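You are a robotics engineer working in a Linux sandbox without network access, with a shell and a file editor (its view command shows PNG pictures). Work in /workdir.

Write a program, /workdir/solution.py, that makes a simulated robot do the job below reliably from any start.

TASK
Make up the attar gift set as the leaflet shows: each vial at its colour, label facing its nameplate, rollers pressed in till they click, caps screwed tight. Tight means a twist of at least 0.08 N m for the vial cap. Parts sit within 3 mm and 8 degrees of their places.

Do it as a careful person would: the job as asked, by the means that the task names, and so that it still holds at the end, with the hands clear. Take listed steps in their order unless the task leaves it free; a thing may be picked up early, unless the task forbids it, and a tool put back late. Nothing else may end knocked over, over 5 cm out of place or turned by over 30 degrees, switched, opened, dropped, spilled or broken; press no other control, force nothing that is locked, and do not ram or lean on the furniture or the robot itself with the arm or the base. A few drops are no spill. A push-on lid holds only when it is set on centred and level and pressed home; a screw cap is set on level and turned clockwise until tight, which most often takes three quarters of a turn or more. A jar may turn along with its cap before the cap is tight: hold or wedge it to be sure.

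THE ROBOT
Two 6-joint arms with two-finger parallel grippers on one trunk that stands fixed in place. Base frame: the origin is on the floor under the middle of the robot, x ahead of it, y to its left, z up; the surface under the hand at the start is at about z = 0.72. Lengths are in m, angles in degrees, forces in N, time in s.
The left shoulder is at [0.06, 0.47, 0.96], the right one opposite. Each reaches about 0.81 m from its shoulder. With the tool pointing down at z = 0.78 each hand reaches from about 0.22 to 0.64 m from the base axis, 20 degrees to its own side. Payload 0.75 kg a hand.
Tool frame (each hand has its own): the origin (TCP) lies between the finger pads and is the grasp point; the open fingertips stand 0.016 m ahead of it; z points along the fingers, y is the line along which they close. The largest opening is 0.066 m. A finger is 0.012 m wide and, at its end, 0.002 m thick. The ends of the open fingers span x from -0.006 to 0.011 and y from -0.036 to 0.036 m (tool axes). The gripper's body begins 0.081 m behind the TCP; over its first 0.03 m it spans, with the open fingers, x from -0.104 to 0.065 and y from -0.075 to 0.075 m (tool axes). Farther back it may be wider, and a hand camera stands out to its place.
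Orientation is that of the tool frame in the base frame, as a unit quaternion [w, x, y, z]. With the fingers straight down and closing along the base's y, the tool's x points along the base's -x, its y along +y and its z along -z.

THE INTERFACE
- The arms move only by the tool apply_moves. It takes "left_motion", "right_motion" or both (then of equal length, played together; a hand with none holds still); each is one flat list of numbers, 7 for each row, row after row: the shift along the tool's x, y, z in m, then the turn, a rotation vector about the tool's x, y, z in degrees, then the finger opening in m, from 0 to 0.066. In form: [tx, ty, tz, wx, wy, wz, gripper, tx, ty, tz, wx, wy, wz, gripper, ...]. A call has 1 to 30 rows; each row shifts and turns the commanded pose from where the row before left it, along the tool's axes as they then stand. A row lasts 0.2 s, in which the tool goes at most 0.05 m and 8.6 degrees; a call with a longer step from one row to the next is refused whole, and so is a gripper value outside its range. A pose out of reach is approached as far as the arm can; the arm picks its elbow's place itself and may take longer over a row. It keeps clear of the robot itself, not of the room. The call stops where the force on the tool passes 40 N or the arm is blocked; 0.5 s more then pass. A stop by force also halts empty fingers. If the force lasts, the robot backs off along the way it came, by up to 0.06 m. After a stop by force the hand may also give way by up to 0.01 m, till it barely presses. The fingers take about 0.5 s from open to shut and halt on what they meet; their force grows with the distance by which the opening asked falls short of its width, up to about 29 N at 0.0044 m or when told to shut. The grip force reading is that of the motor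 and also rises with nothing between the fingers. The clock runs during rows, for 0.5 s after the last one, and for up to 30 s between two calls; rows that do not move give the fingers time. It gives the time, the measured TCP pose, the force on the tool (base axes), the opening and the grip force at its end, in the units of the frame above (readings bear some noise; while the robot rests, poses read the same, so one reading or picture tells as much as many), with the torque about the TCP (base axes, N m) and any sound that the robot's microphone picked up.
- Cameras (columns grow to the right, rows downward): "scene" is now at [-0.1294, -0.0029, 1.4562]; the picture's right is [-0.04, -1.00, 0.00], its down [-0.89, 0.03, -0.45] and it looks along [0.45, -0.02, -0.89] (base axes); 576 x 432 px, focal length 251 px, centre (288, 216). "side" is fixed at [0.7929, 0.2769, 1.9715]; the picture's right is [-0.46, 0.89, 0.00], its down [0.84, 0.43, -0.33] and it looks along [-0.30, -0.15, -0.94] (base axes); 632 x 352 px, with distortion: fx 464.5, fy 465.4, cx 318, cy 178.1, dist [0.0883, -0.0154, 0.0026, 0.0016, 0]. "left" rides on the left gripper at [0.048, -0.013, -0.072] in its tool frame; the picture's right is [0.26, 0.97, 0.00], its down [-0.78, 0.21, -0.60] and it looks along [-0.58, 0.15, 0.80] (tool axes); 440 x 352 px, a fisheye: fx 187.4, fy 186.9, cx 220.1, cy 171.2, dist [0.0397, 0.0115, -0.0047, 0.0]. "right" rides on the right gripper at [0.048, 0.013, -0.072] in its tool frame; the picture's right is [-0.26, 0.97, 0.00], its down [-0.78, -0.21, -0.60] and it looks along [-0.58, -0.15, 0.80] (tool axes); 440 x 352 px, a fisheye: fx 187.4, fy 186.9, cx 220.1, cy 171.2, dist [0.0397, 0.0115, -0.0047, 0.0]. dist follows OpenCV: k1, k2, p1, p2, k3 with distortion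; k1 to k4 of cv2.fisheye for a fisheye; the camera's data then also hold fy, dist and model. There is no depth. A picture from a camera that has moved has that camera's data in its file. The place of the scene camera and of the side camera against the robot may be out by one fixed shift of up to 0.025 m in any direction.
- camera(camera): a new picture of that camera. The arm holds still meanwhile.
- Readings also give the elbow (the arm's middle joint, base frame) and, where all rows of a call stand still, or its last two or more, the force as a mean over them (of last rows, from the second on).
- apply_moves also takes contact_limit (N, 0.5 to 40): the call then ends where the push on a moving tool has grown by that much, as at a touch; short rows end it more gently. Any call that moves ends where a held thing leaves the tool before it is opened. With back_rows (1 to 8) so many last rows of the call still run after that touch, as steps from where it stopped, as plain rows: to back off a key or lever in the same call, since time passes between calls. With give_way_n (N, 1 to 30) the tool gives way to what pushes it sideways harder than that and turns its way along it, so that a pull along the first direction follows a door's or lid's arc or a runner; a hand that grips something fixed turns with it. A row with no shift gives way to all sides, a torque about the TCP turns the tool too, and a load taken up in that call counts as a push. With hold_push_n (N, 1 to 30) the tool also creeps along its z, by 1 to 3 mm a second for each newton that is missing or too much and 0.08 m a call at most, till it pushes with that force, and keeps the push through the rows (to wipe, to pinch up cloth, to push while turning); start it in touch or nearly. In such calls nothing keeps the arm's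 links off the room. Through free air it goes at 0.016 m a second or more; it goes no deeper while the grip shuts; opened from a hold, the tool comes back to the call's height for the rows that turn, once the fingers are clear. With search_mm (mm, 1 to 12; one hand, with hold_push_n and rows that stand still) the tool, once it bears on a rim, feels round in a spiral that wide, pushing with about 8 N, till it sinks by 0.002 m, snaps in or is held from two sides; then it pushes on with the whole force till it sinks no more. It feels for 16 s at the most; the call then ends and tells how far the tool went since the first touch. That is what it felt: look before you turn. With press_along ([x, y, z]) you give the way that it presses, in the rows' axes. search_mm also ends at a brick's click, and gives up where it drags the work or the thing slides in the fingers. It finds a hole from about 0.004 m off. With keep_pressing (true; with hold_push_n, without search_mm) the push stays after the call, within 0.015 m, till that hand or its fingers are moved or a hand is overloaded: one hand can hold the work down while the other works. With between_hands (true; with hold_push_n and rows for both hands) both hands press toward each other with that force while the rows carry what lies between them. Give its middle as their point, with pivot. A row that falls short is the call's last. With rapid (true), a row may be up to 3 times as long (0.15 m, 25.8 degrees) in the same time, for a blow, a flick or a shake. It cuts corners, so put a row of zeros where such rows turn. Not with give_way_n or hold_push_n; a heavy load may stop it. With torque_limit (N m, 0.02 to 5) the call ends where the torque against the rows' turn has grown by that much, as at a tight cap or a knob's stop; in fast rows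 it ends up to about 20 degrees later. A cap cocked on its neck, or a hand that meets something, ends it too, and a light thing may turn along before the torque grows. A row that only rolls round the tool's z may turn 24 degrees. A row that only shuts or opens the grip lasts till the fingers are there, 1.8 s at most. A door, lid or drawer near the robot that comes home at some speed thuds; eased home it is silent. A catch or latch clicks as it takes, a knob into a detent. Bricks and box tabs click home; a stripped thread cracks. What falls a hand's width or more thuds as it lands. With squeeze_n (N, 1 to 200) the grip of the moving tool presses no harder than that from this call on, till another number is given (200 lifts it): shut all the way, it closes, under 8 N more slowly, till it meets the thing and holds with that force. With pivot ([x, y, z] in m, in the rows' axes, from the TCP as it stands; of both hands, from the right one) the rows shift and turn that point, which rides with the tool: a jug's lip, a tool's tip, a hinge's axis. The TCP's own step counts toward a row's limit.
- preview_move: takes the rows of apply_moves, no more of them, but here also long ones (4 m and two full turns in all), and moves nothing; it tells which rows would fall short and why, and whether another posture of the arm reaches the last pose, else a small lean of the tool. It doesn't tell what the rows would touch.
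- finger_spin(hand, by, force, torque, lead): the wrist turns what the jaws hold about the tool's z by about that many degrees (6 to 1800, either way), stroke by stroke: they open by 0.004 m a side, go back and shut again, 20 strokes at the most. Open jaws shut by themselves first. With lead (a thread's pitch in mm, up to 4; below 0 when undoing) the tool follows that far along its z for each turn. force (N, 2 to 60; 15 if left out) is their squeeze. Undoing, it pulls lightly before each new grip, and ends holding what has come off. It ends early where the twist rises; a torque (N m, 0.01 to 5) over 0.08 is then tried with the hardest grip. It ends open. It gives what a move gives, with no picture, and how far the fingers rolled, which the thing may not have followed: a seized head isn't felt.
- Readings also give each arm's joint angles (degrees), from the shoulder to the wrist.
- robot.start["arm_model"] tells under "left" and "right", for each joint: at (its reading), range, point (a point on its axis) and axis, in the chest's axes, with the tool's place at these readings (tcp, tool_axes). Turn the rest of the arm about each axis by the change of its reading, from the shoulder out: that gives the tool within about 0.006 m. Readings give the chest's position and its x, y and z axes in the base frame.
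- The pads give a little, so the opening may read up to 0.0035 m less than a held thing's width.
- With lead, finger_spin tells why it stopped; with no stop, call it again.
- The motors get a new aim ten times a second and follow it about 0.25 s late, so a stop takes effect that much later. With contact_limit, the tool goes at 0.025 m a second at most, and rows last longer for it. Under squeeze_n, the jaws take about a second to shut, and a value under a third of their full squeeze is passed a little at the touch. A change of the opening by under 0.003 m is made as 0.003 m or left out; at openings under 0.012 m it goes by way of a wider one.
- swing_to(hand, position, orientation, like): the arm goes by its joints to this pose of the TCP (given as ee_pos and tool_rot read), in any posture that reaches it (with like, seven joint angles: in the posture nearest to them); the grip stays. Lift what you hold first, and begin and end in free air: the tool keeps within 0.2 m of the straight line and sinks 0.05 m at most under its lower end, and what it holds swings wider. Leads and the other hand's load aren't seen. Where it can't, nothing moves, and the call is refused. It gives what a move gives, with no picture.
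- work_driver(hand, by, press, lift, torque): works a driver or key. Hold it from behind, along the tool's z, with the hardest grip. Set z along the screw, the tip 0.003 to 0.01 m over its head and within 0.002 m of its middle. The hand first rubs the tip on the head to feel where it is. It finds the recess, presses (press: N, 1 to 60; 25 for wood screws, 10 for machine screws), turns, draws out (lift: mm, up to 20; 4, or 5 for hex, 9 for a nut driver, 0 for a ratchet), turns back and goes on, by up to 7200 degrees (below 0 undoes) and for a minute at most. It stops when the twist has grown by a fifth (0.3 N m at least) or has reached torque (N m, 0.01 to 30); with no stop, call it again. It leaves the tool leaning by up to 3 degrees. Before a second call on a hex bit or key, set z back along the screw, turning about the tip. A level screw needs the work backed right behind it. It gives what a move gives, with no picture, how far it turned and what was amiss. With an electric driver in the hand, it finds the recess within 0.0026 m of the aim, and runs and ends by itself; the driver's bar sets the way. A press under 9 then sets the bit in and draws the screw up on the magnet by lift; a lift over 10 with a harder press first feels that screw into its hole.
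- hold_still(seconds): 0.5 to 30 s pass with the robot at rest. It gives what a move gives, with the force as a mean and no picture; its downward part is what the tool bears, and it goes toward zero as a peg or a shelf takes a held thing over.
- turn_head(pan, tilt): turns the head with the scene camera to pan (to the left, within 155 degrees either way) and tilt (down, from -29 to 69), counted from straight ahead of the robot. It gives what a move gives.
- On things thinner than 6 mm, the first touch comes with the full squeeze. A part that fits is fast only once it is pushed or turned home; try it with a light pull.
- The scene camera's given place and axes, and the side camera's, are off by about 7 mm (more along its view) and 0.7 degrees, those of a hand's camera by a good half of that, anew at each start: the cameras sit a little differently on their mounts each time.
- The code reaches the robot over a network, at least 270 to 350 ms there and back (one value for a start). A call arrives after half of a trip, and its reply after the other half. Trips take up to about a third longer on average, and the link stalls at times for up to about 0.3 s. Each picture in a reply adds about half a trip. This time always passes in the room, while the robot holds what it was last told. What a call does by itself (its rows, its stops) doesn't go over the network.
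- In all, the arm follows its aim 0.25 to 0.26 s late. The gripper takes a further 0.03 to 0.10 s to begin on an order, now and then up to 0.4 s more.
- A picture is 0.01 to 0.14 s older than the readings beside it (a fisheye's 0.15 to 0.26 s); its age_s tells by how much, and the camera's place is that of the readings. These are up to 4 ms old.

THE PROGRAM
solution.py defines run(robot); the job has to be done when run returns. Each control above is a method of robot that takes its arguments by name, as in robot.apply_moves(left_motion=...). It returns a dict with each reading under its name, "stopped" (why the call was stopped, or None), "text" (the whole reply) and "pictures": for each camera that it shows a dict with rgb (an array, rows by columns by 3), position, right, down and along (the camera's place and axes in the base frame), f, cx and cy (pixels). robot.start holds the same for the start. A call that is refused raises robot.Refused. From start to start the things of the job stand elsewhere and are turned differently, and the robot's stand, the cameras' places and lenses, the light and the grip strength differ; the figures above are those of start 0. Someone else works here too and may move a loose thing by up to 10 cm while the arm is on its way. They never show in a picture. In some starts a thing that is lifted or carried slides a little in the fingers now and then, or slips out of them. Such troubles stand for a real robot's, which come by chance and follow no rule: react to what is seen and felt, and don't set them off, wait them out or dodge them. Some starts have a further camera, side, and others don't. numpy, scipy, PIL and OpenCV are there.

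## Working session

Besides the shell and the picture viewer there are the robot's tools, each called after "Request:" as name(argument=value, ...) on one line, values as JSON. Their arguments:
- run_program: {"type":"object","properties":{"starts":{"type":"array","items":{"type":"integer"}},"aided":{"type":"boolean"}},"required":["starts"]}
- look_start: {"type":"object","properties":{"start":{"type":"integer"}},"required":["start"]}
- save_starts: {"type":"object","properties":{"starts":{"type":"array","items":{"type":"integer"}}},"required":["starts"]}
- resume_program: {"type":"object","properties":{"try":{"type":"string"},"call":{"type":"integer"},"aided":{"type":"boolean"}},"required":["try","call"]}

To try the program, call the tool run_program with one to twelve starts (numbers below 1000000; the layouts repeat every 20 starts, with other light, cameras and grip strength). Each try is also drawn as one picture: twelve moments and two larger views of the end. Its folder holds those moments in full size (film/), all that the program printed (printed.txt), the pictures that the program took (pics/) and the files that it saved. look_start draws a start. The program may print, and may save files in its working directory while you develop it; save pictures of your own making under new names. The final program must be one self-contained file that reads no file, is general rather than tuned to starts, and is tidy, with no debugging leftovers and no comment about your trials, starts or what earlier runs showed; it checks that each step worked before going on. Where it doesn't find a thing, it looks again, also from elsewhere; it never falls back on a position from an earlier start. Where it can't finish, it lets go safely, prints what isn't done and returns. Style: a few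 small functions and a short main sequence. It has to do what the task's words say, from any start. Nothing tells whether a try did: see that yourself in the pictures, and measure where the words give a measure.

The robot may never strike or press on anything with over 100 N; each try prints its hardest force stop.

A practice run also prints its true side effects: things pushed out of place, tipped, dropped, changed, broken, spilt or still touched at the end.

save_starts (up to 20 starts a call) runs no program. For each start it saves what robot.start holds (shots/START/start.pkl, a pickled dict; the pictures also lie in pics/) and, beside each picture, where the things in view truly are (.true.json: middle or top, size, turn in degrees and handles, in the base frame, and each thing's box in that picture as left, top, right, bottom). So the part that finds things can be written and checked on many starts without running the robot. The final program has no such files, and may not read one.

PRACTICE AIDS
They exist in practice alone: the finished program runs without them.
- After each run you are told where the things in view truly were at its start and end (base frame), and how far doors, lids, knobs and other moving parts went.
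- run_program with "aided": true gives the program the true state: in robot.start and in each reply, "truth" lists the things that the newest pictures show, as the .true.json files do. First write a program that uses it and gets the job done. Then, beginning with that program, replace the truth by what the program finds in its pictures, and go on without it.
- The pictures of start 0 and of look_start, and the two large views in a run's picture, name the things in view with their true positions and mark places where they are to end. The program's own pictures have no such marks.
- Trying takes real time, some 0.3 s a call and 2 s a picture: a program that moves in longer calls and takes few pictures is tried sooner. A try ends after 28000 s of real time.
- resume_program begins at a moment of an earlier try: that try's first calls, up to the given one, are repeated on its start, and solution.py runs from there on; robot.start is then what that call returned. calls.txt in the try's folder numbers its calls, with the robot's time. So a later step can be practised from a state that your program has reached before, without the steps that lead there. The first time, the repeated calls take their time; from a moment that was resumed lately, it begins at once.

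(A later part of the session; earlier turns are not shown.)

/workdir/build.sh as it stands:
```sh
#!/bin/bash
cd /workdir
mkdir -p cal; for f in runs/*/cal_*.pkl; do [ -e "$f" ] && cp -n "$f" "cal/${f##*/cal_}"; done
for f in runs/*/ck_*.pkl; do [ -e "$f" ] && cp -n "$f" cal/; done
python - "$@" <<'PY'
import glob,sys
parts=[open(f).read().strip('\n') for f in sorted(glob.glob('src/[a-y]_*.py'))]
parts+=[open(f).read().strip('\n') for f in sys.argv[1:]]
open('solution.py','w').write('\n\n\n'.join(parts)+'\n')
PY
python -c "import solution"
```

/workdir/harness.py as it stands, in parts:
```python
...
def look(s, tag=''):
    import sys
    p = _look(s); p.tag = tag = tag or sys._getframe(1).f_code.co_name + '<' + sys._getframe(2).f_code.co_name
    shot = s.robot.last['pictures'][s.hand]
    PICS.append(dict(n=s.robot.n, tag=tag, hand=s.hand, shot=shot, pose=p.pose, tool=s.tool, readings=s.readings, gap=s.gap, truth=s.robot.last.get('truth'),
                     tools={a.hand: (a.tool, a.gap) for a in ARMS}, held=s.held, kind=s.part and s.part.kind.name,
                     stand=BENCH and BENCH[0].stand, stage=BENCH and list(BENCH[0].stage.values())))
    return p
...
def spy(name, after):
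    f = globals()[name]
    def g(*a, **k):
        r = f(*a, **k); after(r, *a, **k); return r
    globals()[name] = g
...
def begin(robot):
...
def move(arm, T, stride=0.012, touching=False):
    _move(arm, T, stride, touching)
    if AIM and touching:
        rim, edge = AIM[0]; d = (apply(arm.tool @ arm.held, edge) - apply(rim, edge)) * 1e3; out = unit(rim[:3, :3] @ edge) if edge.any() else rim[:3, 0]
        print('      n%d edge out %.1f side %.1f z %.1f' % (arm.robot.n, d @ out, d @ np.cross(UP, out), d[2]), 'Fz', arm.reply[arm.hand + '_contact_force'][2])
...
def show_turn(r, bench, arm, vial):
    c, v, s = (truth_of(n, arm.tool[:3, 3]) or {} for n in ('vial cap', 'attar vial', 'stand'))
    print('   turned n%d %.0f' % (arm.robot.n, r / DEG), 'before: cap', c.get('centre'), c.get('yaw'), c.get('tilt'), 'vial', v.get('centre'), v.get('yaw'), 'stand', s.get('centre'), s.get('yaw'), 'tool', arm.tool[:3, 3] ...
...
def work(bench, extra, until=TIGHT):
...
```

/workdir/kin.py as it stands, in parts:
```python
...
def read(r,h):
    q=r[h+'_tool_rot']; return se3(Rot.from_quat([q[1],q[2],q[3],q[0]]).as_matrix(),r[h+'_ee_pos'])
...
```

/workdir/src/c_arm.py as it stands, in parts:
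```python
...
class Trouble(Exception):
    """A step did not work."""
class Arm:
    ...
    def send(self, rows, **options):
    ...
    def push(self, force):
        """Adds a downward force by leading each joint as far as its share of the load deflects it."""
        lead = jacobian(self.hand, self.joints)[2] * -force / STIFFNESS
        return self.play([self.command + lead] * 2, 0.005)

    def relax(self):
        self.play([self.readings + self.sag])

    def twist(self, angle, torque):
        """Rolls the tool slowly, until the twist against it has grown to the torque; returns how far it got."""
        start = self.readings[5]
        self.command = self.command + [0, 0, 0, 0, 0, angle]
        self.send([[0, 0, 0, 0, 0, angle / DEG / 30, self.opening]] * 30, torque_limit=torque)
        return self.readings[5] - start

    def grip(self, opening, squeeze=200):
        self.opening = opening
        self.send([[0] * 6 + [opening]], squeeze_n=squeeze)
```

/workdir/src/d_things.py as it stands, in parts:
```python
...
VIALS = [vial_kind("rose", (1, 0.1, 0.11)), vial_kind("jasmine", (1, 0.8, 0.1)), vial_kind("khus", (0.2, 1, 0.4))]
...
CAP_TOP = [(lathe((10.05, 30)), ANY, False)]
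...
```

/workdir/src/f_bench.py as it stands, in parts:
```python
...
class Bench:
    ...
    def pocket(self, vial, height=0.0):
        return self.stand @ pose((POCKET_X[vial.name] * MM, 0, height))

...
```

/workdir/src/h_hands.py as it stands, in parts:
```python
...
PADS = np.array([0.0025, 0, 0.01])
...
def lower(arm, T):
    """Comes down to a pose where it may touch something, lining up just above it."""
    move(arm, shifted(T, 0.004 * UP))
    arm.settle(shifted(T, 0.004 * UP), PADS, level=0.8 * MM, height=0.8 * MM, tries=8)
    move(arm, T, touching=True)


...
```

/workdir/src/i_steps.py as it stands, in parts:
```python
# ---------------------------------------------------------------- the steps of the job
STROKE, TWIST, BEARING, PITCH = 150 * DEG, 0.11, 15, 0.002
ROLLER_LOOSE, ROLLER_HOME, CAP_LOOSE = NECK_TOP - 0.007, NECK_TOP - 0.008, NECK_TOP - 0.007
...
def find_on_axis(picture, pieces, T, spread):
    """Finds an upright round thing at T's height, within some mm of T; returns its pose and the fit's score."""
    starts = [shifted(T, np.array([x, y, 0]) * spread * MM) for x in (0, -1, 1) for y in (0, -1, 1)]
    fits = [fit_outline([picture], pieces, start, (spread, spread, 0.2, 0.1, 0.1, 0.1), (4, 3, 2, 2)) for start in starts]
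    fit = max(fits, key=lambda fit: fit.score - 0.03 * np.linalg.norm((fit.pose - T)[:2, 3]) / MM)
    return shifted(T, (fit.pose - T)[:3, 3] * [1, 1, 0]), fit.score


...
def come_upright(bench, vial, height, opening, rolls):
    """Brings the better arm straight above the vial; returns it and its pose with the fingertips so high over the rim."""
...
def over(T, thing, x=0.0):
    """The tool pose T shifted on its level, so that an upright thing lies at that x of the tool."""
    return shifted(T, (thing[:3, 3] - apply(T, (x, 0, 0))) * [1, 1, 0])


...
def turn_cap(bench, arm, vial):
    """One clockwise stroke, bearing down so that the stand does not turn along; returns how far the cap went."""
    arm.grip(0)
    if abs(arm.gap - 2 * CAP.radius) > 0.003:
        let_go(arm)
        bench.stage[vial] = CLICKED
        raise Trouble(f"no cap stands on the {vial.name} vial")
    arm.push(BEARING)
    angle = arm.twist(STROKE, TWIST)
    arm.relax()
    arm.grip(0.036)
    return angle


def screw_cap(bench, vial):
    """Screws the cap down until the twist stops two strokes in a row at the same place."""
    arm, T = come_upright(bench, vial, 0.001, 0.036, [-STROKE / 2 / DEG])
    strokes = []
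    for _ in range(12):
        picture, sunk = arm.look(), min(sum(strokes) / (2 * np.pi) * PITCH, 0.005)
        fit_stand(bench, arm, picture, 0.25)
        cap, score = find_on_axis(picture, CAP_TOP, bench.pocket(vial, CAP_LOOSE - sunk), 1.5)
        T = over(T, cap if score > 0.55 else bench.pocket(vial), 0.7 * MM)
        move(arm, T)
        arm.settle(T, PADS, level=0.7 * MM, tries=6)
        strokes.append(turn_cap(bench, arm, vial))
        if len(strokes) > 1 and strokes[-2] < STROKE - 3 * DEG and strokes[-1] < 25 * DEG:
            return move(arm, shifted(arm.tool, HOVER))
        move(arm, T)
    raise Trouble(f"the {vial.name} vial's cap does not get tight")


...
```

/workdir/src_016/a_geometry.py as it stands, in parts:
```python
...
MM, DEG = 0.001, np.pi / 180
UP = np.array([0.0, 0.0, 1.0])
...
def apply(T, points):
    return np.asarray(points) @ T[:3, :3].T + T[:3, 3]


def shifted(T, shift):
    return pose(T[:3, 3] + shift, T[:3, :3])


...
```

```bash
cd /workdir && cat > exp.py <<'EOF'
def s2(arm, tag):
    r = arm.reply; h = arm.hand
    print('     ', tag, 'p', apply(arm.tool, PADS) * 1e3, 'q', arm.readings / DEG, 'lag', (arm.command - arm.readings) / DEG, 'gap', arm.gap, 'F', r[h + '_contact_force'], 'Mz', r[h + '_wrist_torque'][2])
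def turn_cap(bench, arm, vial):
    s2(arm, 'start'); arm.grip(0); s2(arm, 'grip')
    move(arm, shifted(arm.tool, -0.002 * UP), touching=True); s2(arm, 'down')
    arm.push(12); s2(arm, 'push')
    angle = arm.twist(STROKE, 0.08); s2(arm, 'twist')
    arm.relax(); s2(arm, 'relax')
    arm.grip(0.036); s2(arm, 'open')
    return angle
spy('turn_cap', show_turn)
def main(robot):
    bench, extra = begin(robot)
    vial = VIALS[1]
    screw_cap(bench, vial)
    arm, T = come_upright(bench, vial, -0.002, 0.036, [-60])
    cap, _ = find_on_axis(arm.look(), CAP_TOP, bench.pocket(vial, CAP_LOOSE - .005), 1.5)
    lower(arm, over(T, cap, .002)); arm.grip(0); move(arm, shifted(arm.tool, -0.002 * UP), touching=True); arm.push(22)
    for k in range(24):
        arm.command = arm.command + [0, 0, 0, 0, 0, 4 * DEG]; arm.send([[0, 0, 0, 0, 0, 2, 0]] * 2); s2(arm, 'hard')
        if k % 3 == 2: arm.look(); show_turn(0, bench, arm, vial)
        if arm.gap < .02: break
EOF
./build.sh harness.py exp.py
```

```text
(no output)
```

Request:
resume_program(try="016_start0", call=520, aided=true)

```text
start 0: the program ran to its end; ended at 1173 s after 138 calls; force stops 0; side effects: attar jasmine is still touched; attar khus cap is still touched; picture: runs/021_start0/film.png
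truly, at the start (base frame, m): attar gift stand middle [0.485, 0.003, 0.732], turned 151.0 degrees; rose attar vial middle [0.527, -0.17, 0.75], turned 91.0 degrees; jasmine attar vial middle [0.567, -0.124, 0.75], turned 30.0 degrees; khus attar vial middle [0.291, -0.124, 0.75], turned -87.0 degrees; roller plug middle [0.428, 0.218, 0.727], turned -162.0 degrees; vial cap middle [0.281, 0.079, 0.731], turned 138.0 degrees; roller plug middle [0.479, 0.336, 0.727], turned -47.0 degrees; vial cap middle [0.38, 0.214, 0.731], turned 80.0 degrees; roller plug middle [0.3, 0.26, 0.727], turned -111.0 degrees; vial cap middle [0.446, 0.422, 0.731], turned -178.0 degrees; leaflet middle [0.751, 0.118, 0.853], turned -94.0 degrees
truly, at the end (base frame, m): attar gift stand middle [0.352, -0.056, 0.732], turned 140.0 degrees; rose attar vial middle [0.395, -0.093, 0.758], turned 140.0 degrees; jasmine attar vial middle [0.352, -0.056, 0.758], turned 136.0 degrees; khus attar vial middle [0.309, -0.021, 0.758], turned 140.0 degrees; vial cap middle [0.395, -0.093, 0.796], turned 41.0 degrees; vial cap middle [0.309, -0.021, 0.796], turned 47.0 degrees; vial cap middle [0.352, -0.056, 0.791], turned -155.0 degrees; leaflet middle [0.751, 0.118, 0.853], turned -94.0 degrees
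d n138 0 before: cap [0.352, -0.056, 0.791] -155.0 0 vial [0.352, -0.056, 0.758] 136.0 stand [0.352, -0.056, 0.732] 140.0 tool [364.08 -51.4  792.03]
```

```bash
cd /workdir && cut -c1-200 $(ls -d runs/*_start0 | tail -1)/out.txt | grep -v "fit stand\|fit fit\|axis n\|open p" | sed 's/ q \[[^]]*\]//' | awk 'NR<23 || NR>40'
```

```text
restore 0.00026457513110643416 /workdir/cal/ck_937.3000_0.3140_-0.0039_0.8325_0.3978_-0.4709_0.9780.pkl 937.3
      start p [367.66 -39.7  795.13] lag [-0.03 -0.49  0.03 -0.33  0.73  0.13] gap 0.0361 F [0.7, 2.1, -1.0] Mz -0.03
      grip p [367.76 -41.2  795.42] lag [-0.   -0.48  0.06 -0.12  0.34  0.13] gap 0.0219 F [-2.8, -5.5, 0.1] Mz 0.01
      down p [368.1  -41.02 795.13] lag [-0.03  0.66  0.56 -0.07  0.25  0.03] gap 0.0219 F [-2.8, -3.5, 6.0] Mz -0.01
      push p [367.99 -41.15 790.06] lag [-0.03  1.42  1.57 -0.05  0.43  0.03] gap 0.0219 F [3.2, 4.4, 13.5] Mz -0.03
      twist p [362.59 -38.34 788.36] lag [-0.1   1.31  1.44 -0.22  0.52  0.54] gap 0.0219 F [1.0, -0.2, 12.6] Mz 0.04
      relax p [362.19 -38.85 789.41] lag [-0.01 -0.49  0.37 -0.18 -0.09  0.02] gap 0.0219 F [0.5, 0.5, -0.8] Mz 0.01
   turned n15 149 before: cap [0.367, -0.038, 0.796] 40.0 0 vial [0.367, -0.038, 0.758] 150.0 stand [0.367, -0.037, 0.732] 150.0 tool [365.05 -39.09 798.4 ]
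      start p [367.44 -41.53 794.91] lag [ 0.07 -0.48  0.14  0.21 -0.1  -0.05] gap 0.0359 F [-1.4, -2.1, -0.4] Mz 0.04
      grip p [367.53 -41.11 794.91] lag [ 0.09 -0.48  0.14  0.11  0.   -0.05] gap 0.0219 F [0.4, -0.4, 0.0] Mz 0.0
      down p [367.65 -40.45 794.38] lag [ 0.01  0.58  0.69  0.   -0.11 -0.05] gap 0.0219 F [-3.8, -6.6, 6.2] Mz -0.01
      push p [367.77 -40.51 791.48] lag [ 0.02  1.67  1.5   0.01  0.18 -0.14] gap 0.0219 F [2.5, 4.0, 16.5] Mz -0.01
      twist p [362.09 -39.35 785.83] lag [ 0.07  1.16  1.3  -0.26  0.28  0.45] gap 0.0213 F [0.8, 1.5, 11.3] Mz 0.04
      relax p [362.08 -39.26 785.84] lag [ 0.03 -0.52  0.19  0.02  0.1  -0.24] gap 0.0213 F [0.9, 1.7, 2.1] Mz 0.02
   turned n27 149 before: cap [0.366, -0.039, 0.796] -109.0 0 vial [0.366, -0.039, 0.758] 150.0 stand [0.365, -0.039, 0.732] 150.0 tool [364.6  -40.08 795.83]
      start p [366.02 -42.35 795.78] lag [ 0.03 -1.23  0.07 -0.23  0.16  0.  ] gap 0.0363 F [4.4, 5.3, -3.3] Mz 0.02
      grip p [366.21 -42.67 796.07] lag [ 0.03 -1.21  0.09 -0.13  0.07 -0.09] gap 0.0213 F [0.8, 2.3, 0.3] Mz -0.03
      down p [366.97 -41.64 795.58] lag [ 0.04  0.58  0.48 -0.1   0.25  0.01] gap 0.0213 F [0.2, -1.4, 6.6] Mz -0.01
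      push p [366.88 -42.   793.94] lag [ 0.06  1.8   1.3  -0.09  0.34 -0.09] gap 0.0215 F [1.9, 1.9, 16.2] Mz -0.05
      twist p [361.87 -39.56 790.08] lag [ 0.05  1.48  1.11 -0.26  0.65  0.22] gap 0.0213 F [3.6, 5.8, 13.0] Mz -0.01
      relax p [361.94 -39.62 790.17] lag [ 0.08 -0.41  0.09 -0.19  0.15  0.11] gap 0.0213 F [2.6, 2.6, 1.8] Mz -0.02
   turned n38 150 before: cap [0.365, -0.04, 0.795] 114.0 0 vial [0.365, -0.04, 0.758] 150.0 stand [0.365, -0.04, 0.732] 150.0 tool [364.39 -40.72 800.28]
      twist p [359.43 -41.09 786.92] lag [ 0.02  1.44  1.09 -0.19  0.74  0.86] gap 0.0213 F [1.5, 0.2, 12.4] Mz 0.14
      relax p [359.47 -41.03 787.04] lag [ 0.09 -0.43  0.03 -0.38  0.42  0.16] gap 0.0213 F [-0.7, -2.1, 2.1] Mz 0.05
   turned n70 149 before: cap [0.364, -0.041, 0.792] 25.0 0 vial [0.364, -0.041, 0.758] 149.0 stand [0.364, -0.04, 0.732] 150.0 tool [361.99 -41.43 797.04]
      start p [363.31 -43.99 795.86] lag [ 0.03 -1.38  0.58 -0.41 -0.1   0.42] gap 0.0363 F [5.9, 9.1, -2.7] Mz -0.01
      grip p [363.15 -44.89 795.41] lag [ 0.04 -1.2   0.14 -0.31  0.25  0.33] gap 0.0215 F [6.4, 9.2, -1.2] Mz -0.02
      down p [363.96 -43.72 794.77] lag [ 0.02  0.77  0.38 -0.26  0.52  0.34] gap 0.0215 F [4.1, 6.9, 9.9] Mz 0.01
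      push p [363.51 -44.66 791.58] lag [ 0.04  1.85  1.12 -0.25  0.64  0.64] gap 0.0215 F [1.5, 0.8, 15.2] Mz 0.06
  [77 apply_moves] 1101.6 stopped in row 6 (right hand): the torque grew by the amount asked; the commanded pose is now the measured one ['stopped in row 6 (right hand): the torque grew by the amount 
      twist p [363.22 -46.8  789.26] lag [0. 0. 0. 0. 0. 0.] gap 0.0215 F [-1.6, -2.9, 0.6] Mz 0.01
      relax p [363.09 -46.88 789.28] lag [-0.06 -0.43  0.1  -0.06  0.17  0.35] gap 0.0215 F [-0.2, 1.3, 0.4] Mz 0.0
   turned n79 24 before: cap [0.363, -0.042, 0.792] -124.0 0 vial [0.363, -0.042, 0.758] 149.0 stand [0.364, -0.042, 0.732] 150.0 tool [361.79 -44.95 798.23]
      start p [362.77 -46.24 795.54] lag [ 0.03 -0.09 -0.03  0.07 -0.03  0.15] gap 0.0364 F [2.0, 2.4, 0.6] Mz 0.04
      grip p [362.62 -46.1  795.55] lag [ 0.07 -0.09 -0.03 -0.11 -0.03  0.25] gap 0.0219 F [1.3, 2.3, 0.3] Mz 0.03
      down p [363.75 -45.23 794.89] lag [0.02 1.02 0.32 0.06 0.09 0.06] gap 0.0218 F [-2.0, -2.1, 9.0] Mz 0.0
      push p [363.38 -46.19 790.66] lag [-0.02  1.93  1.16  0.23  0.2   0.16] gap 0.0218 F [2.6, 4.1, 15.2] Mz 0.0
  [88 apply_moves] 1116.3 stopped in row 7 (right hand): the torque grew by the amount asked; the commanded pose is now the measured one ['stopped in row 7 (right hand): the torque grew by the amount 
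      twist p [361.58 -48.84 785.39] lag [0. 0. 0. 0. 0. 0.] gap 0.0215 F [-0.5, -1.3, 1.6] Mz -0.06
      relax p [361.59 -48.85 785.47] lag [ 0.01 -0.08 -0.04 -0.04 -0.05  0.25] gap 0.0215 F [-2.8, -5.0, 0.3] Mz -0.02
   turned n90 23 before: cap [0.362, -0.043, 0.791] -145.0 0 vial [0.362, -0.043, 0.758] 146.0 stand [0.362, -0.043, 0.732] 149.0 tool [360.29 -47.05 795.44]
      hard p [360.52 -48.96 782.25] lag [0.1  2.5  1.38 0.05 0.65 1.96] gap 0.0215 F [2.4, 2.1, 19.8] Mz 0.15
      hard p [360.45 -48.99 782.25] lag [0.06 2.5  1.38 0.16 0.66 2.65] gap 0.0215 F [1.3, 1.1, 19.0] Mz 0.25
      hard p [359.99 -49.05 782.14] lag [0.   2.5  1.36 0.25 0.64 3.35] gap 0.0215 F [2.6, 4.3, 19.7] Mz 0.33
   turned n110 0 before: cap [0.359, -0.048, 0.791] -148.0 0 vial [0.359, -0.048, 0.758] 143.0 stand [0.359, -0.048, 0.732] 147.0 tool [359.32 -46.61 792.13]
      hard p [359.22 -49.77 782.08] lag [-0.05  2.48  1.39  0.37  0.37  3.46] gap 0.0215 F [-0.8, -2.1, 20.1] Mz 0.44
      hard p [358.99 -49.29 782.08] lag [-0.09  2.48  1.38  0.35  0.47  3.35] gap 0.0218 F [3.5, 4.2, 20.9] Mz 0.38
      hard p [358.38 -49.18 781.93] lag [-0.14  2.49  1.32  0.37  0.52  3.66] gap 0.0219 F [5.4, 8.1, 22.1] Mz 0.41
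   turned n114 0 before: cap [0.358, -0.049, 0.791] -149.0 0 vial [0.358, -0.049, 0.758] 142.0 stand [0.358, -0.049, 0.732] 146.0 tool [358.21 -46.62 791.92]
      hard p [357.61 -49.44 781.96] lag [-0.14  2.48  1.35  0.26  0.34  3.36] gap 0.0219 F [2.4, 3.2, 21.7] Mz 0.38
      hard p [357.63 -49.03 781.97] lag [-0.14  2.48  1.36  0.26  0.45  2.75] gap 0.0218 F [-0.6, 0.8, 20.9] Mz 0.32
      hard p [357.48 -49.05 781.97] lag [-0.17  2.48  1.36  0.35  0.45  2.55] gap 0.0216 F [0.4, 0.2, 20.3] Mz 0.26
   turned n118 0 before: cap [0.357, -0.051, 0.791] -150.0 0 vial [0.357, -0.051, 0.758] 141.0 stand [0.357, -0.051, 0.732] 145.0 tool [357.88 -46.51 791.95]
      hard p [357.52 -48.89 782.03] lag [-0.16  2.51  1.32  0.36  0.55  2.96] gap 0.0215 F [5.9, 6.7, 22.7] Mz 0.37
      hard p [356.99 -49.37 782.05] lag [-0.14  2.5   1.33  0.28  0.36  3.37] gap 0.0215 F [3.1, 3.1, 21.8] Mz 0.4
      hard p [357.22 -48.97 782.01] lag [-0.12  2.51  1.3   0.28  0.53  4.25] gap 0.0215 F [4.8, 6.7, 22.1] Mz 0.51
   turned n122 0 before: cap [0.356, -0.053, 0.791] -151.0 0 vial [0.356, -0.052, 0.758] 139.0 stand [0.356, -0.052, 0.732] 144.0 tool [358.07 -46.56 792.  ]
      hard p [356.77 -49.6  781.93] lag [-0.14  2.49  1.32  0.37  0.32  4.15] gap 0.0216 F [3.3, 2.5, 22.2] Mz 0.5
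      hard p [357.01 -49.69 781.86] lag [-0.09  2.48  1.34  0.36  0.33  3.96] gap 0.0218 F [2.6, 1.6, 20.7] Mz 0.46
      hard p [357.48 -49.3  782.01] lag [-0.05  2.51  1.32  0.37  0.51  3.65] gap 0.0219 F [4.9, 4.6, 22.8] Mz 0.39
   turned n126 0 before: cap [0.354, -0.054, 0.791] -153.0 0 vial [0.355, -0.054, 0.758] 138.0 stand [0.355, -0.054, 0.732] 142.0 tool [358.82 -47.12 791.99]
      hard p [357.66 -49.97 782.05] lag [0.03 2.49 1.35 0.36 0.34 3.16] gap 0.0217 F [4.4, 3.8, 23.7] Mz 0.32
      hard p [358.49 -49.93 781.93] lag [0.12 2.49 1.33 0.36 0.52 3.55] gap 0.0215 F [4.0, 4.6, 23.0] Mz 0.37
      hard p [357.61 -50.8  782.14] lag [0.11 2.5  1.35 0.36 0.13 4.16] gap 0.0213 F [2.5, -0.1, 21.7] Mz 0.48
   turned n130 0 before: cap [0.352, -0.056, 0.791] -155.0 0 vial [0.352, -0.056, 0.758] 136.0 stand [0.352, -0.056, 0.732] 140.0 tool [359.38 -48.88 792.11]
      hard p [358.03 -51.   782.23] lag [0.18 2.51 1.35 0.37 0.14 3.45] gap 0.0213 F [1.6, 0.2, 21.0] Mz 0.41
      hard p [358.42 -51.17 782.24] lag [0.25 2.51 1.36 0.38 0.14 3.06] gap 0.0213 F [2.9, 0.2, 21.9] Mz 0.34
      hard p [358.91 -51.46 782.06] lag [0.33 2.49 1.36 0.36 0.15 3.05] gap 0.0211 F [3.1, 2.3, 21.6] Mz 0.29
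   turned n134 0 before: cap [0.352, -0.056, 0.791] -155.0 0 vial [0.352, -0.056, 0.758] 136.0 stand [0.352, -0.056, 0.732] 140.0 tool [361.05 -49.98 792.04]
      hard p [359.74 -51.85 782.02] lag [0.45 2.5  1.33 0.36 0.22 2.95] gap 0.0205 F [3.3, 0.5, 22.2] Mz 0.27
      hard p [360.86 -52.13 782.15] lag [0.6  2.5  1.37 0.35 0.25 2.35] gap 0.02 F [4.9, 2.8, 23.0] Mz 0.19
      hard p [361.71 -52.36 782.04] lag [0.7  2.49 1.35 0.36 0.34 2.76] gap 0.0198 F [3.5, 1.6, 22.6] Mz 0.26
   turned n138 0 before: cap [0.352, -0.056, 0.791] -155.0 0 vial [0.352, -0.056, 0.758] 136.0 stand [0.352, -0.056, 0.732] 140.0 tool [364.08 -51.4  792.03]
```

```bash
cd /workdir && python - <<'EOF'
def sub(f, a, b):
    s = open(f).read(); assert s.count(a) == 1, (f, a, s.count(a)); open(f, 'w').write(s.replace(a, b))
f='src/i_steps.py'
sub(f,'150 * DEG, 0.11, 15, 0.002','150 * DEG, 0.09, 7, 0.002')
sub(f,'''    arm.push(BEARING)
''','''    move(arm, shifted(arm.tool, -0.002 * UP), touching=True)
    arm.push(BEARING)
''')
sub(f,'come_upright(bench, vial, 0.001, 0.036','come_upright(bench, vial, 0.004, 0.036')
sub(f,'''        if len(strokes) > 1 and strokes[-2] < STROKE - 3 * DEG and strokes[-1] < 25 * DEG:''','''        if len(strokes) > 1 and strokes[-2] < STROKE - 4 * DEG and strokes[-1] < 45 * DEG:''')
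sub(f,'''        move(arm, T)
    raise Trouble(f"the {vial.name} vial's cap''','''        move(arm, T)
    raise Trouble(f"the {vial.name} vial's cap''')
EOF
cat > exp.py <<'EOF'
def main(robot):
    work(*begin(robot))
EOF
./build.sh harness.py exp.py
cat > rep.sh <<'EOF'
#!/bin/bash
for d in /workdir/runs/$1_start*; do echo "== $(basename $d) $(tail -1 $d/out.txt | cut -c1-100) | $(grep -a 'tilt_in\|slip_over' $d/out.txt | awk '{printf "%s%s ", substr($2,1,3), ($3=="OK"?"+":"-")}')| turns $(grep -a 'turned n' $d/out.txt | awk '{printf "%s ", $3}')"; grep -a "TROUBLE\|Error" $d/out.txt | cut -c1-150; done
EOF
chmod +x rep.sh
```

```text
(no output)
```

Request:
run_program(starts=[1,2,3,4,5,6,7,12], aided=true)

```text
start 1: the program ran to its end; ended at 1247 s after 616 calls; force stops 0; side effects: none; picture: runs/022_start1/film.png
truly, at the start (base frame, m): attar gift stand middle [0.475, 0.044, 0.732], turned -45.0 degrees; rose attar vial middle [0.51, -0.096, 0.75], turned -142.0 degrees; jasmine attar vial middle [0.462, -0.224, 0.75], turned -19.0 degrees; khus attar vial middle [0.478, -0.174, 0.75], turned 129.0 degrees; vial cap middle [0.272, 0.041, 0.731], turned 58.0 degrees; vial cap middle [0.306, 0.203, 0.731], turned 168.0 degrees; roller plug middle [0.372, 0.171, 0.727], turned 130.0 degrees; vial cap middle [0.368, 0.337, 0.731], turned 107.0 degrees
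truly, at the end (base frame, m): attar gift stand middle [0.337, -0.056, 0.732], turned 2.0 degrees; rose attar vial middle [0.281, -0.058, 0.758], turned 2.0 degrees; jasmine attar vial middle [0.338, -0.055, 0.758], turned 3.0 degrees; khus attar vial middle [0.394, -0.053, 0.758], turned 2.0 degrees; roller plug middle [0.281, -0.058, 0.791], turned 3.0 degrees; vial cap middle [0.272, 0.041, 0.731], turned 58.0 degrees; roller plug middle [0.572, 0.205, 0.727], turned -78.0 degrees; vial cap middle [0.306, 0.203, 0.731], turned 168.0 degrees; roller plug middle [0.338, -0.055, 0.791], turned -19.0 degrees; vial cap middle [0.368, 0.337, 0.731], turned 107.0 degrees; new dial middle [0.49, -0.49, 0.727], turned -90.0 degrees; knurled dome nut middle [0.42, -0.74, 0.784], turned -90.0 degrees; minute hand middle [0.439, -0.74, 0.774], turned -90.0 degrees; hour hand middle [0.432, -0.74, 0.765], turned -90.0 degrees; knurled ring nut middle [0.42, -0.74, 0.757], turned -90.0 degrees; stained dial middle [0.42, -0.74, 0.757], turned -90.0 degrees
.50 [ 0.63 -0.25]', 'roller 0.48 [0.66 0.08]', 'roller 0.46 [ 0.63 -0.12]']
TROUBLE n614 the roller is not where it was seen
END [3, 3, 1] troubles 8

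start 2: the program ran to its end; ended at 754 s after 375 calls; force stops 0; side effects: none; picture: runs/022_start2/film.png
truly, at the start (base frame, m): attar gift stand middle [0.515, -0.023, 0.732], turned 20.0 degrees; rose attar vial middle [0.613, -0.146, 0.75], turned -65.0 degrees; jasmine attar vial middle [0.541, -0.142, 0.75], turned -63.0 degrees; khus attar vial middle [0.334, -0.106, 0.75], turned 146.0 degrees; roller plug middle [0.33, -0.003, 0.727], turned 86.0 degrees; vial cap middle [0.38, 0.089, 0.731], turned -49.0 degrees; roller plug middle [0.515, 0.103, 0.727], turned 74.0 degrees; vial cap middle [0.412, 0.213, 0.731], turned -153.0 degrees; roller plug middle [0.494, 0.246, 0.727], turned 146.0 degrees; vial cap middle [0.37, 0.142, 0.731], turned 70.0 degrees
truly, at the end (base frame, m): attar gift stand middle [0.398, -0.029, 0.732], turned 95.0 degrees; rose attar vial middle [0.613, -0.146, 0.75], turned -65.0 degrees; jasmine attar vial middle [0.541, -0.142, 0.75], turned -63.0 degrees; khus attar vial middle [0.334, -0.106, 0.75], turned 146.0 degrees; roller plug middle [0.33, -0.003, 0.727], turned 86.0 degrees; vial cap middle [0.38, 0.089, 0.731], turned -49.0 degrees; roller plug middle [0.515, 0.103, 0.727], turned 74.0 degrees; vial cap middle [0.412, 0.213, 0.731], turned -153.0 degrees; roller plug middle [0.494, 0.246, 0.727], turned 146.0 degrees; vial cap middle [0.37, 0.142, 0.731], turned 70.0 degrees; new dial middle [0.54, -0.49, 0.727], turned -90.0 degrees; knurled dome nut middle [0.47, -0.74, 0.784], turned -90.0 degrees; minute hand middle [0.489, -0.74, 0.774], turned -90.0 degrees; hour hand middle [0.482, -0.74, 0.765], turned -90.0 degrees; knurled ring nut middle [0.47, -0.74, 0.757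], turned -90.0 degrees; stained dial middle [0.47, -0.74, 0.757], turned -90.0 degrees
er 0.56 [0.69 0.23]', 'roller 0.52 [0.7  0.19]', 'roller 0.47 [ 0.33 -0.  ]']
TROUBLE n373 the rose is not where it was seen
END [0, 0, 0] troubles 8

start 3: the program ran to its end; ended at 891 s after 459 calls; force stops 1, the hardest at 40 N; side effects: none; picture: runs/022_start3/film.png
truly, at the start (base frame, m): attar gift stand middle [0.47, 0.03, 0.732], turned 16.0 degrees; rose attar vial middle [0.435, -0.089, 0.75], turned -83.0 degrees; jasmine attar vial middle [0.495, -0.101, 0.75], turned 66.0 degrees; khus attar vial middle [0.416, -0.165, 0.75], turned -28.0 degrees; roller plug middle [0.455, 0.365, 0.727], turned -12.0 degrees; vial cap middle [0.326, 0.075, 0.731], turned -139.0 degrees; roller plug middle [0.467, 0.265, 0.727], turned 134.0 degrees; vial cap middle [0.4, 0.196, 0.731], turned 109.0 degrees; roller plug middle [0.348, 0.274, 0.727], turned 137.0 degrees; vial cap middle [0.327, 0.204, 0.731], turned 90.0 degrees; knurled dome nut middle [0.42, -0.74, 0.784], turned -90.0 degrees; minute hand middle [0.44, -0.74, 0.774], turned -90.0 degrees; hour hand middle [0.432, -0.74, 0.765], turned -90.0 degrees; knurled ring nut middle [0.42, -0.74, 0.757], turned -90.0 degrees; stained dial middle [0.42, -0.74, 0.757], turned -90.0 degrees; onyx clock case middle [0.414, -0.74, 0.752], turned -90.0 degrees
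truly, at the end (base frame, m): attar gift stand middle [0.357, -0.019, 0.732], turned 43.0 degrees; rose attar vial middle [0.315, -0.057, 0.758], turned 43.0 degrees; jasmine attar vial middle [0.357, -0.018, 0.758], turned 43.0 degrees; khus attar vial middle [0.369, -0.1, 0.732], turned -161.0 degrees; roller plug middle [0.455, 0.365, 0.727], turned -12.0 degrees; vial cap middle [0.326, 0.075, 0.731], turned -139.0 degrees; roller plug middle [0.467, 0.265, 0.727], turned 134.0 degrees; vial cap middle [0.4, 0.196, 0.731], turned 109.0 degrees; roller plug middle [0.348, 0.274, 0.727], turned 137.0 degrees; vial cap middle [0.327, 0.204, 0.731], turned 90.0 degrees; new dial middle [0.49, -0.49, 0.727], turned -90.0 degrees; knurled dome nut middle [0.42, -0.74, 0.784], turned -90.0 degrees; minute hand middle [0.44, -0.74, 0.774], turned -90.0 degrees; hour hand middle [0.432, -0.74, 0.765], turned -90.0 degrees; knurled ring nut middle [0.42, -0.74, 0.757], turned -90.0 degrees; stained dial middle [0.42, -0.74, 0.757], turned -90.0 degrees
 887.4 None ['stops so far: 1, the hardest at 40 N']
  [459 apply_moves] 890.5 None ['stops so far: 1, the hardest at 40 N']
END [1, 1, 0] troubles 8

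start 4: the program ran to its end; ended at 1968 s after 1084 calls; force stops 0; side effects: none; picture: runs/022_start4/film.png
truly, at the start (base frame, m): attar gift stand middle [0.418, 0.071, 0.732], turned 106.0 degrees; rose attar vial middle [0.495, -0.154, 0.75], turned -127.0 degrees; jasmine attar vial middle [0.521, -0.228, 0.75], turned -134.0 degrees; khus attar vial middle [0.426, -0.205, 0.75], turned -69.0 degrees; roller plug middle [0.613, 0.187, 0.727], turned 75.0 degrees; vial cap middle [0.56, 0.116, 0.731], turned -116.0 degrees; roller plug middle [0.579, 0.233, 0.727], turned 65.0 degrees; vial cap middle [0.288, 0.205, 0.731], turned -103.0 degrees; roller plug middle [0.266, 0.145, 0.727], turned 78.0 degrees; vial cap middle [0.379, 0.225, 0.731], turned -125.0 degrees
truly, at the end (base frame, m): attar gift stand middle [0.352, -0.009, 0.732], turned 115.0 degrees; rose attar vial middle [0.376, -0.059, 0.758], turned 113.0 degrees; jasmine attar vial middle [0.352, -0.008, 0.758], turned 117.0 degrees; khus attar vial middle [0.328, 0.042, 0.758], turned 112.0 degrees; vial cap middle [0.328, 0.042, 0.791], turned -136.0 degrees; vial cap middle [0.352, -0.008, 0.792], turned -131.0 degrees; vial cap middle [0.376, -0.059, 0.792], turned -112.0 degrees; new dial middle [0.49, -0.49, 0.727], turned -90.0 degrees; knurled dome nut middle [0.42, -0.74, 0.784], turned -90.0 degrees; minute hand middle [0.439, -0.74, 0.774], turned -90.0 degrees; hour hand middle [0.432, -0.74, 0.765], turned -90.0 degrees; knurled ring nut middle [0.42, -0.74, 0.757], turned -90.0 degrees; stained dial middle [0.42, -0.74, 0.757], turned -90.0 degrees; onyx clock case middle [0.414, -0.74, 0.752], turned -90.0 degrees
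[0.328, 0.042, 0.758] 113.0 stand [0.352, -0.009, 0.732] 115.0 tool [330.61  46.14 806.8 ]
CHECKPOINT 555 call 1083 t 1963.9
END [5, 5, 5] troubles 4

start 5: the program ran to its end; ended at 931 s after 461 calls; force stops 0; side effects: none; picture: runs/022_start5/film.png
truly, at the start (base frame, m): attar gift stand middle [0.519, 0.009, 0.732], turned 95.0 degrees; rose attar vial middle [0.502, -0.22, 0.75], turned -153.0 degrees; jasmine attar vial middle [0.563, -0.15, 0.75], turned 93.0 degrees; khus attar vial middle [0.369, -0.1, 0.75], turned -34.0 degrees; roller plug middle [0.307, 0.32, 0.727], turned -55.0 degrees; vial cap middle [0.468, 0.265, 0.731], turned 64.0 degrees; roller plug middle [0.604, 0.164, 0.727], turned -30.0 degrees; vial cap middle [0.457, 0.342, 0.731], turned -31.0 degrees; roller plug middle [0.523, 0.26, 0.727], turned -174.0 degrees; vial cap middle [0.6, 0.399, 0.731], turned 126.0 degrees; knurled dome nut middle [0.47, -0.69, 0.784], turned -90.0 degrees; minute hand middle [0.49, -0.69, 0.774], turned -90.0 degrees; hour hand middle [0.482, -0.69, 0.765], turned -90.0 degrees; knurled ring nut middle [0.47, -0.69, 0.757], turned -90.0 degrees; stained dial middle [0.47, -0.69, 0.757], turned -90.0 degrees; onyx clock case middle [0.464, -0.69, 0.752], turned -90.0 degrees
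truly, at the end (base frame, m): attar gift stand middle [0.332, 0.018, 0.732], turned 94.0 degrees; rose attar vial middle [0.336, -0.038, 0.758], turned 95.0 degrees; jasmine attar vial middle [0.332, 0.017, 0.758], turned 94.0 degrees; khus attar vial middle [0.328, 0.074, 0.758], turned 94.0 degrees; vial cap middle [0.468, 0.265, 0.731], turned 64.0 degrees; roller plug middle [0.604, 0.164, 0.727], turned -30.0 degrees; vial cap middle [0.457, 0.342, 0.731], turned -31.0 degrees; vial cap middle [0.6, 0.399, 0.731], turned 126.0 degrees; new dial middle [0.54, -0.44, 0.727], turned -90.0 degrees; knurled dome nut middle [0.47, -0.69, 0.784], turned -90.0 degrees; minute hand middle [0.49, -0.69, 0.774], turned -90.0 degrees; hour hand middle [0.482, -0.69, 0.765], turned -90.0 degrees; knurled ring nut middle [0.47, -0.69, 0.757], turned -90.0 degrees; stained dial middle [0.47, -0.69, 0.757], turned -90.0 degrees; onyx clock case middle [0.464, -0.69, 0.752], turned -90.0 degrees
 0.54 [0.28 0.12]', 'roller 0.53 [0.52 0.26]', 'roller 0.47 [ 0.39 -0.07]']
TROUBLE n459 the roller is not where it was seen
END [1, 1, 1] troubles 8

start 6: the program ran to its end; ended at 1131 s after 607 calls; force stops 0; side effects: none; picture: runs/022_start6/film.png
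truly, at the start (base frame, m): attar gift stand middle [0.504, -0.091, 0.732], turned -27.0 degrees; rose attar vial middle [0.519, -0.312, 0.75], turned -47.0 degrees; jasmine attar vial middle [0.589, -0.197, 0.75], turned 29.0 degrees; khus attar vial middle [0.305, -0.122, 0.75], turned -130.0 degrees; roller plug middle [0.336, 0.087, 0.727], turned -84.0 degrees; vial cap middle [0.341, 0.142, 0.731], turned -57.0 degrees; roller plug middle [0.385, 0.208, 0.727], turned -104.0 degrees; vial cap middle [0.415, 0.153, 0.731], turned 71.0 degrees; roller plug middle [0.544, 0.008, 0.727], turned 31.0 degrees; vial cap middle [0.422, 0.278, 0.731], turned 176.0 degrees; leaflet middle [0.749, -0.07, 0.853], turned -99.0 degrees; new dial middle [0.49, -0.49, 0.727], turned -90.0 degrees
truly, at the end (base frame, m): attar gift stand middle [0.349, -0.033, 0.732], turned -26.0 degrees; rose attar vial middle [0.299, -0.008, 0.758], turned -26.0 degrees; jasmine attar vial middle [0.349, -0.033, 0.758], turned -26.0 degrees; khus attar vial middle [0.4, -0.058, 0.758], turned -25.0 degrees; roller plug middle [0.336, 0.087, 0.727], turned -84.0 degrees; vial cap middle [0.341, 0.142, 0.731], turned -57.0 degrees; vial cap middle [0.415, 0.153, 0.731], turned 71.0 degrees; roller plug middle [0.299, -0.008, 0.791], turned -57.0 degrees; vial cap middle [0.422, 0.278, 0.731], turned 176.0 degrees; new dial middle [0.49, -0.49, 0.727], turned -90.0 degrees; knurled dome nut middle [0.42, -0.74, 0.784], turned -90.0 degrees; minute hand middle [0.439, -0.74, 0.774], turned -90.0 degrees; hour hand middle [0.432, -0.74, 0.765], turned -90.0 degrees; knurled ring nut middle [0.42, -0.74, 0.757], turned -90.0 degrees; stained dial middle [0.42, -0.74, 0.757], turned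 -90.0 degrees; onyx clock case middle [0.414, -0.74, 0.752], turned -90.0 degrees
er 0.55 [0.68 0.03]', 'roller 0.51 [0.34 0.09]', 'roller 0.45 [0.68 0.07]']
TROUBLE n605 the roller is not where it was seen
END [3, 1, 1] troubles 8

start 7: the program ran to its end; ended at 1143 s after 610 calls; force stops 0; side effects: none; picture: runs/022_start7/film.png
truly, at the start (base frame, m): attar gift stand middle [0.403, -0.008, 0.732], turned -180.0 degrees; rose attar vial middle [0.477, -0.293, 0.75], turned 173.0 degrees; jasmine attar vial middle [0.384, -0.173, 0.75], turned -121.0 degrees; khus attar vial middle [0.26, -0.127, 0.75], turned -56.0 degrees; roller plug middle [0.517, 0.098, 0.727], turned 145.0 degrees; vial cap middle [0.321, 0.139, 0.731], turned 136.0 degrees; roller plug middle [0.602, 0.213, 0.727], turned -107.0 degrees; vial cap middle [0.357, 0.078, 0.731], turned -29.0 degrees; roller plug middle [0.282, -0.001, 0.727], turned -122.0 degrees; vial cap middle [0.342, 0.284, 0.731], turned -42.0 degrees
truly, at the end (base frame, m): attar gift stand middle [0.382, -0.074, 0.732], turned 148.0 degrees; rose attar vial middle [0.429, -0.104, 0.758], turned 148.0 degrees; jasmine attar vial middle [0.383, -0.074, 0.758], turned 148.0 degrees; khus attar vial middle [0.335, -0.045, 0.758], turned 149.0 degrees; roller plug middle [0.517, 0.098, 0.727], turned 145.0 degrees; vial cap middle [0.321, 0.139, 0.731], turned 136.0 degrees; roller plug middle [0.466, -0.137, 0.727], turned -109.0 degrees; vial cap middle [0.357, 0.078, 0.731], turned -29.0 degrees; roller plug middle [0.282, -0.001, 0.727], turned -122.0 degrees; vial cap middle [0.342, 0.284, 0.731], turned -42.0 degrees; new dial middle [0.49, -0.49, 0.727], turned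 -90.0 degrees; knurled dome nut middle [0.42, -0.74, 0.784], turned -90.0 degrees; minute hand middle [0.439, -0.74, 0.774], turned -90.0 degrees; hour hand middle [0.432, -0.74, 0.765], turned -90.0 degrees; knurled ring nut middle [0.42, -0.74, 0.757], turned -90.0 degrees; stained dial middle [0.42, -0.74, 0.757], turned -90.0 degrees
0.  ] tilt 0 yaw 148.0
   axis n594 roller score 0.67 [-3.05 -1.66]
TROUBLE n609 the roller did not click into the rose vial
END [2, 1, 1] troubles 8

start 12: the program ran to its end; ended at 1288 s after 682 calls; force stops 0; side effects: none; picture: runs/022_start12/film.png
truly, at the start (base frame, m): attar gift stand middle [0.503, 0.042, 0.732], turned 12.0 degrees; rose attar vial middle [0.454, -0.263, 0.75], turned -41.0 degrees; jasmine attar vial middle [0.496, -0.193, 0.75], turned 43.0 degrees; khus attar vial middle [0.49, -0.141, 0.75], turned 99.0 degrees; roller plug middle [0.267, 0.223, 0.727], turned 15.0 degrees; vial cap middle [0.308, 0.089, 0.731], turned 110.0 degrees; roller plug middle [0.361, -0.073, 0.727], turned -90.0 degrees; vial cap middle [0.328, 0.177, 0.731], turned -16.0 degrees; roller plug middle [0.487, 0.346, 0.727], turned 135.0 degrees; vial cap middle [0.342, 0.301, 0.731], turned 118.0 degrees
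truly, at the end (base frame, m): attar gift stand middle [0.333, -0.018, 0.732], turned 40.0 degrees; rose attar vial middle [0.29, -0.054, 0.758], turned 40.0 degrees; jasmine attar vial middle [0.333, -0.018, 0.758], turned 40.0 degrees; khus attar vial middle [0.376, 0.018, 0.758], turned 40.0 degrees; vial cap middle [0.308, 0.089, 0.731], turned 110.0 degrees; roller plug middle [0.29, -0.054, 0.791], turned 8.0 degrees; vial cap middle [0.328, 0.177, 0.731], turned -16.0 degrees; roller plug middle [0.31, -0.038, 0.751], turned 130.0 degrees; vial cap middle [0.342, 0.301, 0.731], turned 118.0 degrees; new dial middle [0.49, -0.49, 0.727], turned -90.0 degrees; knurled dome nut middle [0.42, -0.74, 0.784], turned -90.0 degrees; minute hand middle [0.439, -0.74, 0.774], turned -90.0 degrees; hour hand middle [0.432, -0.74, 0.765], turned -90.0 degrees; knurled ring nut middle [0.42, -0.74, 0.757], turned -90.0 degrees; stained dial middle [0.42, -0.74, 0.757], turned -90.0 degrees; onyx clock case middle [0.414, -0.74, 0.752], turned -90.0 degrees
  ] tilt 0 yaw 40.0
   axis n671 roller score 0.94 [-0.15  0.23]
TROUBLE n681 the roller did not click into the jasmine vial
END [3, 2, 1] troubles 8
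```

```bash
cd /workdir && ./rep.sh 022
```

```text
== 022_start1 END [3, 3, 1] troubles 8 | ros+ jas+ khu+ rol- rol- rol- rol+ rol+ | turns 
TROUBLE n133 the stand is not where it was seen
TROUBLE n236 the roller is not where it was seen
TROUBLE n428 the roller is not where it was seen
TROUBLE n466 the roller is not where it was seen
TROUBLE n505 the roller is not where it was seen
TROUBLE n545 the roller is not where it was seen
TROUBLE n580 the roller is not where it was seen
TROUBLE n614 the roller is not where it was seen
== 022_start12 END [3, 2, 1] troubles 8 | ros- ros+ jas+ khu- khu- khu+ rol+ rol+ rol+ | turns 
TROUBLE n271 no roller stands in the rose vial
TROUBLE n314 the roller is not where it was seen
TROUBLE n421 the roller is not where it was seen
TROUBLE n460 the roller is not where it was seen
TROUBLE n495 the roller is not where it was seen
TROUBLE n530 the roller is not where it was seen
TROUBLE n639 the roller did not click into the jasmine vial
TROUBLE n681 the roller did not click into the jasmine vial
== 022_start2 END [0, 0, 0] troubles 8 | | turns 
TROUBLE n62 the rose is not where it was seen
TROUBLE n107 the rose is not where it was seen
TROUBLE n151 the rose is not where it was seen
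TROUBLE n195 the rose is not where it was seen
TROUBLE n239 the rose is not where it was seen
TROUBLE n284 the rose is not where it was seen
TROUBLE n328 the rose is not where it was seen
TROUBLE n373 the rose is not where it was seen
== 022_start3 END [1, 1, 0] troubles 8 | ros+ jas- jas- jas- jas+ | turns 
TROUBLE n40 the hand was stopped or lost what it held
TROUBLE n227 the arm was stopped on its way
TROUBLE n268 the khus is not where it was seen
TROUBLE n309 the hand was stopped or lost what it held
TROUBLE n346 the khus cannot be brought to its place
TROUBLE n383 the khus cannot be brought to its place
TROUBLE n420 the khus cannot be brought to its place
TROUBLE n457 the khus cannot be brought to its place
== 022_start4 END [5, 5, 5] troubles 4 | ros+ jas+ khu- khu- khu- khu- khu+ rol- rol- rol- rol- rol+ rol+ rol+ cap+ cap+ cap+ | turns 150 150 150 150 150 141 10 149 150 149 150 150 144 4 150 149 150 149 149 149 10 17 
TROUBLE n180 the stand is not where it was seen
TROUBLE n279 the khus has shifted in the fingers
TROUBLE n433 the roller does not find the rose vial's neck
TROUBLE n921 the cap is not where it was seen
== 022_start5 END [1, 1, 1] troubles 8 | ros+ jas+ khu+ | turns 
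TROUBLE n106 the stand is not where it was seen
TROUBLE n227 the roller is not where it was seen
TROUBLE n266 the roller is not where it was seen
TROUBLE n305 the roller is not where it was seen
TROUBLE n342 the roller is not where it was seen
TROUBLE n381 the roller is not where it was seen
TROUBLE n420 the roller is not where it was seen
TROUBLE n459 the roller is not where it was seen
== 022_start6 END [3, 1, 1] troubles 8 | ros+ jas+ khu+ rol- rol- rol- rol- rol+ rol- rol- rol- rol- | turns 
TROUBLE n92 the jasmine is not where it was seen
TROUBLE n204 the roller is not where it was seen
TROUBLE n303 the roller does not find the rose vial's neck
TROUBLE n350 the roller is not where it was seen
TROUBLE n490 the roller does not find the jasmine vial's neck
TROUBLE n537 the roller is not where it was seen
TROUBLE n572 the roller is not where it was seen
TROUBLE n605 the roller is not where it was seen
== 022_start7 END [2, 1, 1] troubles 8 | ros+ jas+ khu- khu+ rol- rol- rol- rol+ | turns 
TROUBLE n291 the roller did not click into the rose vial
TROUBLE n338 the roller did not click into the rose vial
TROUBLE n382 the roller did not click into the rose vial
TROUBLE n427 the roller did not click into the rose vial
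TROUBLE n471 the roller did not click into the rose vial
TROUBLE n518 the roller did not click into the rose vial
TROUBLE n562 the roller did not click into the rose vial
TROUBLE n609 the roller did not click into the rose vial
```

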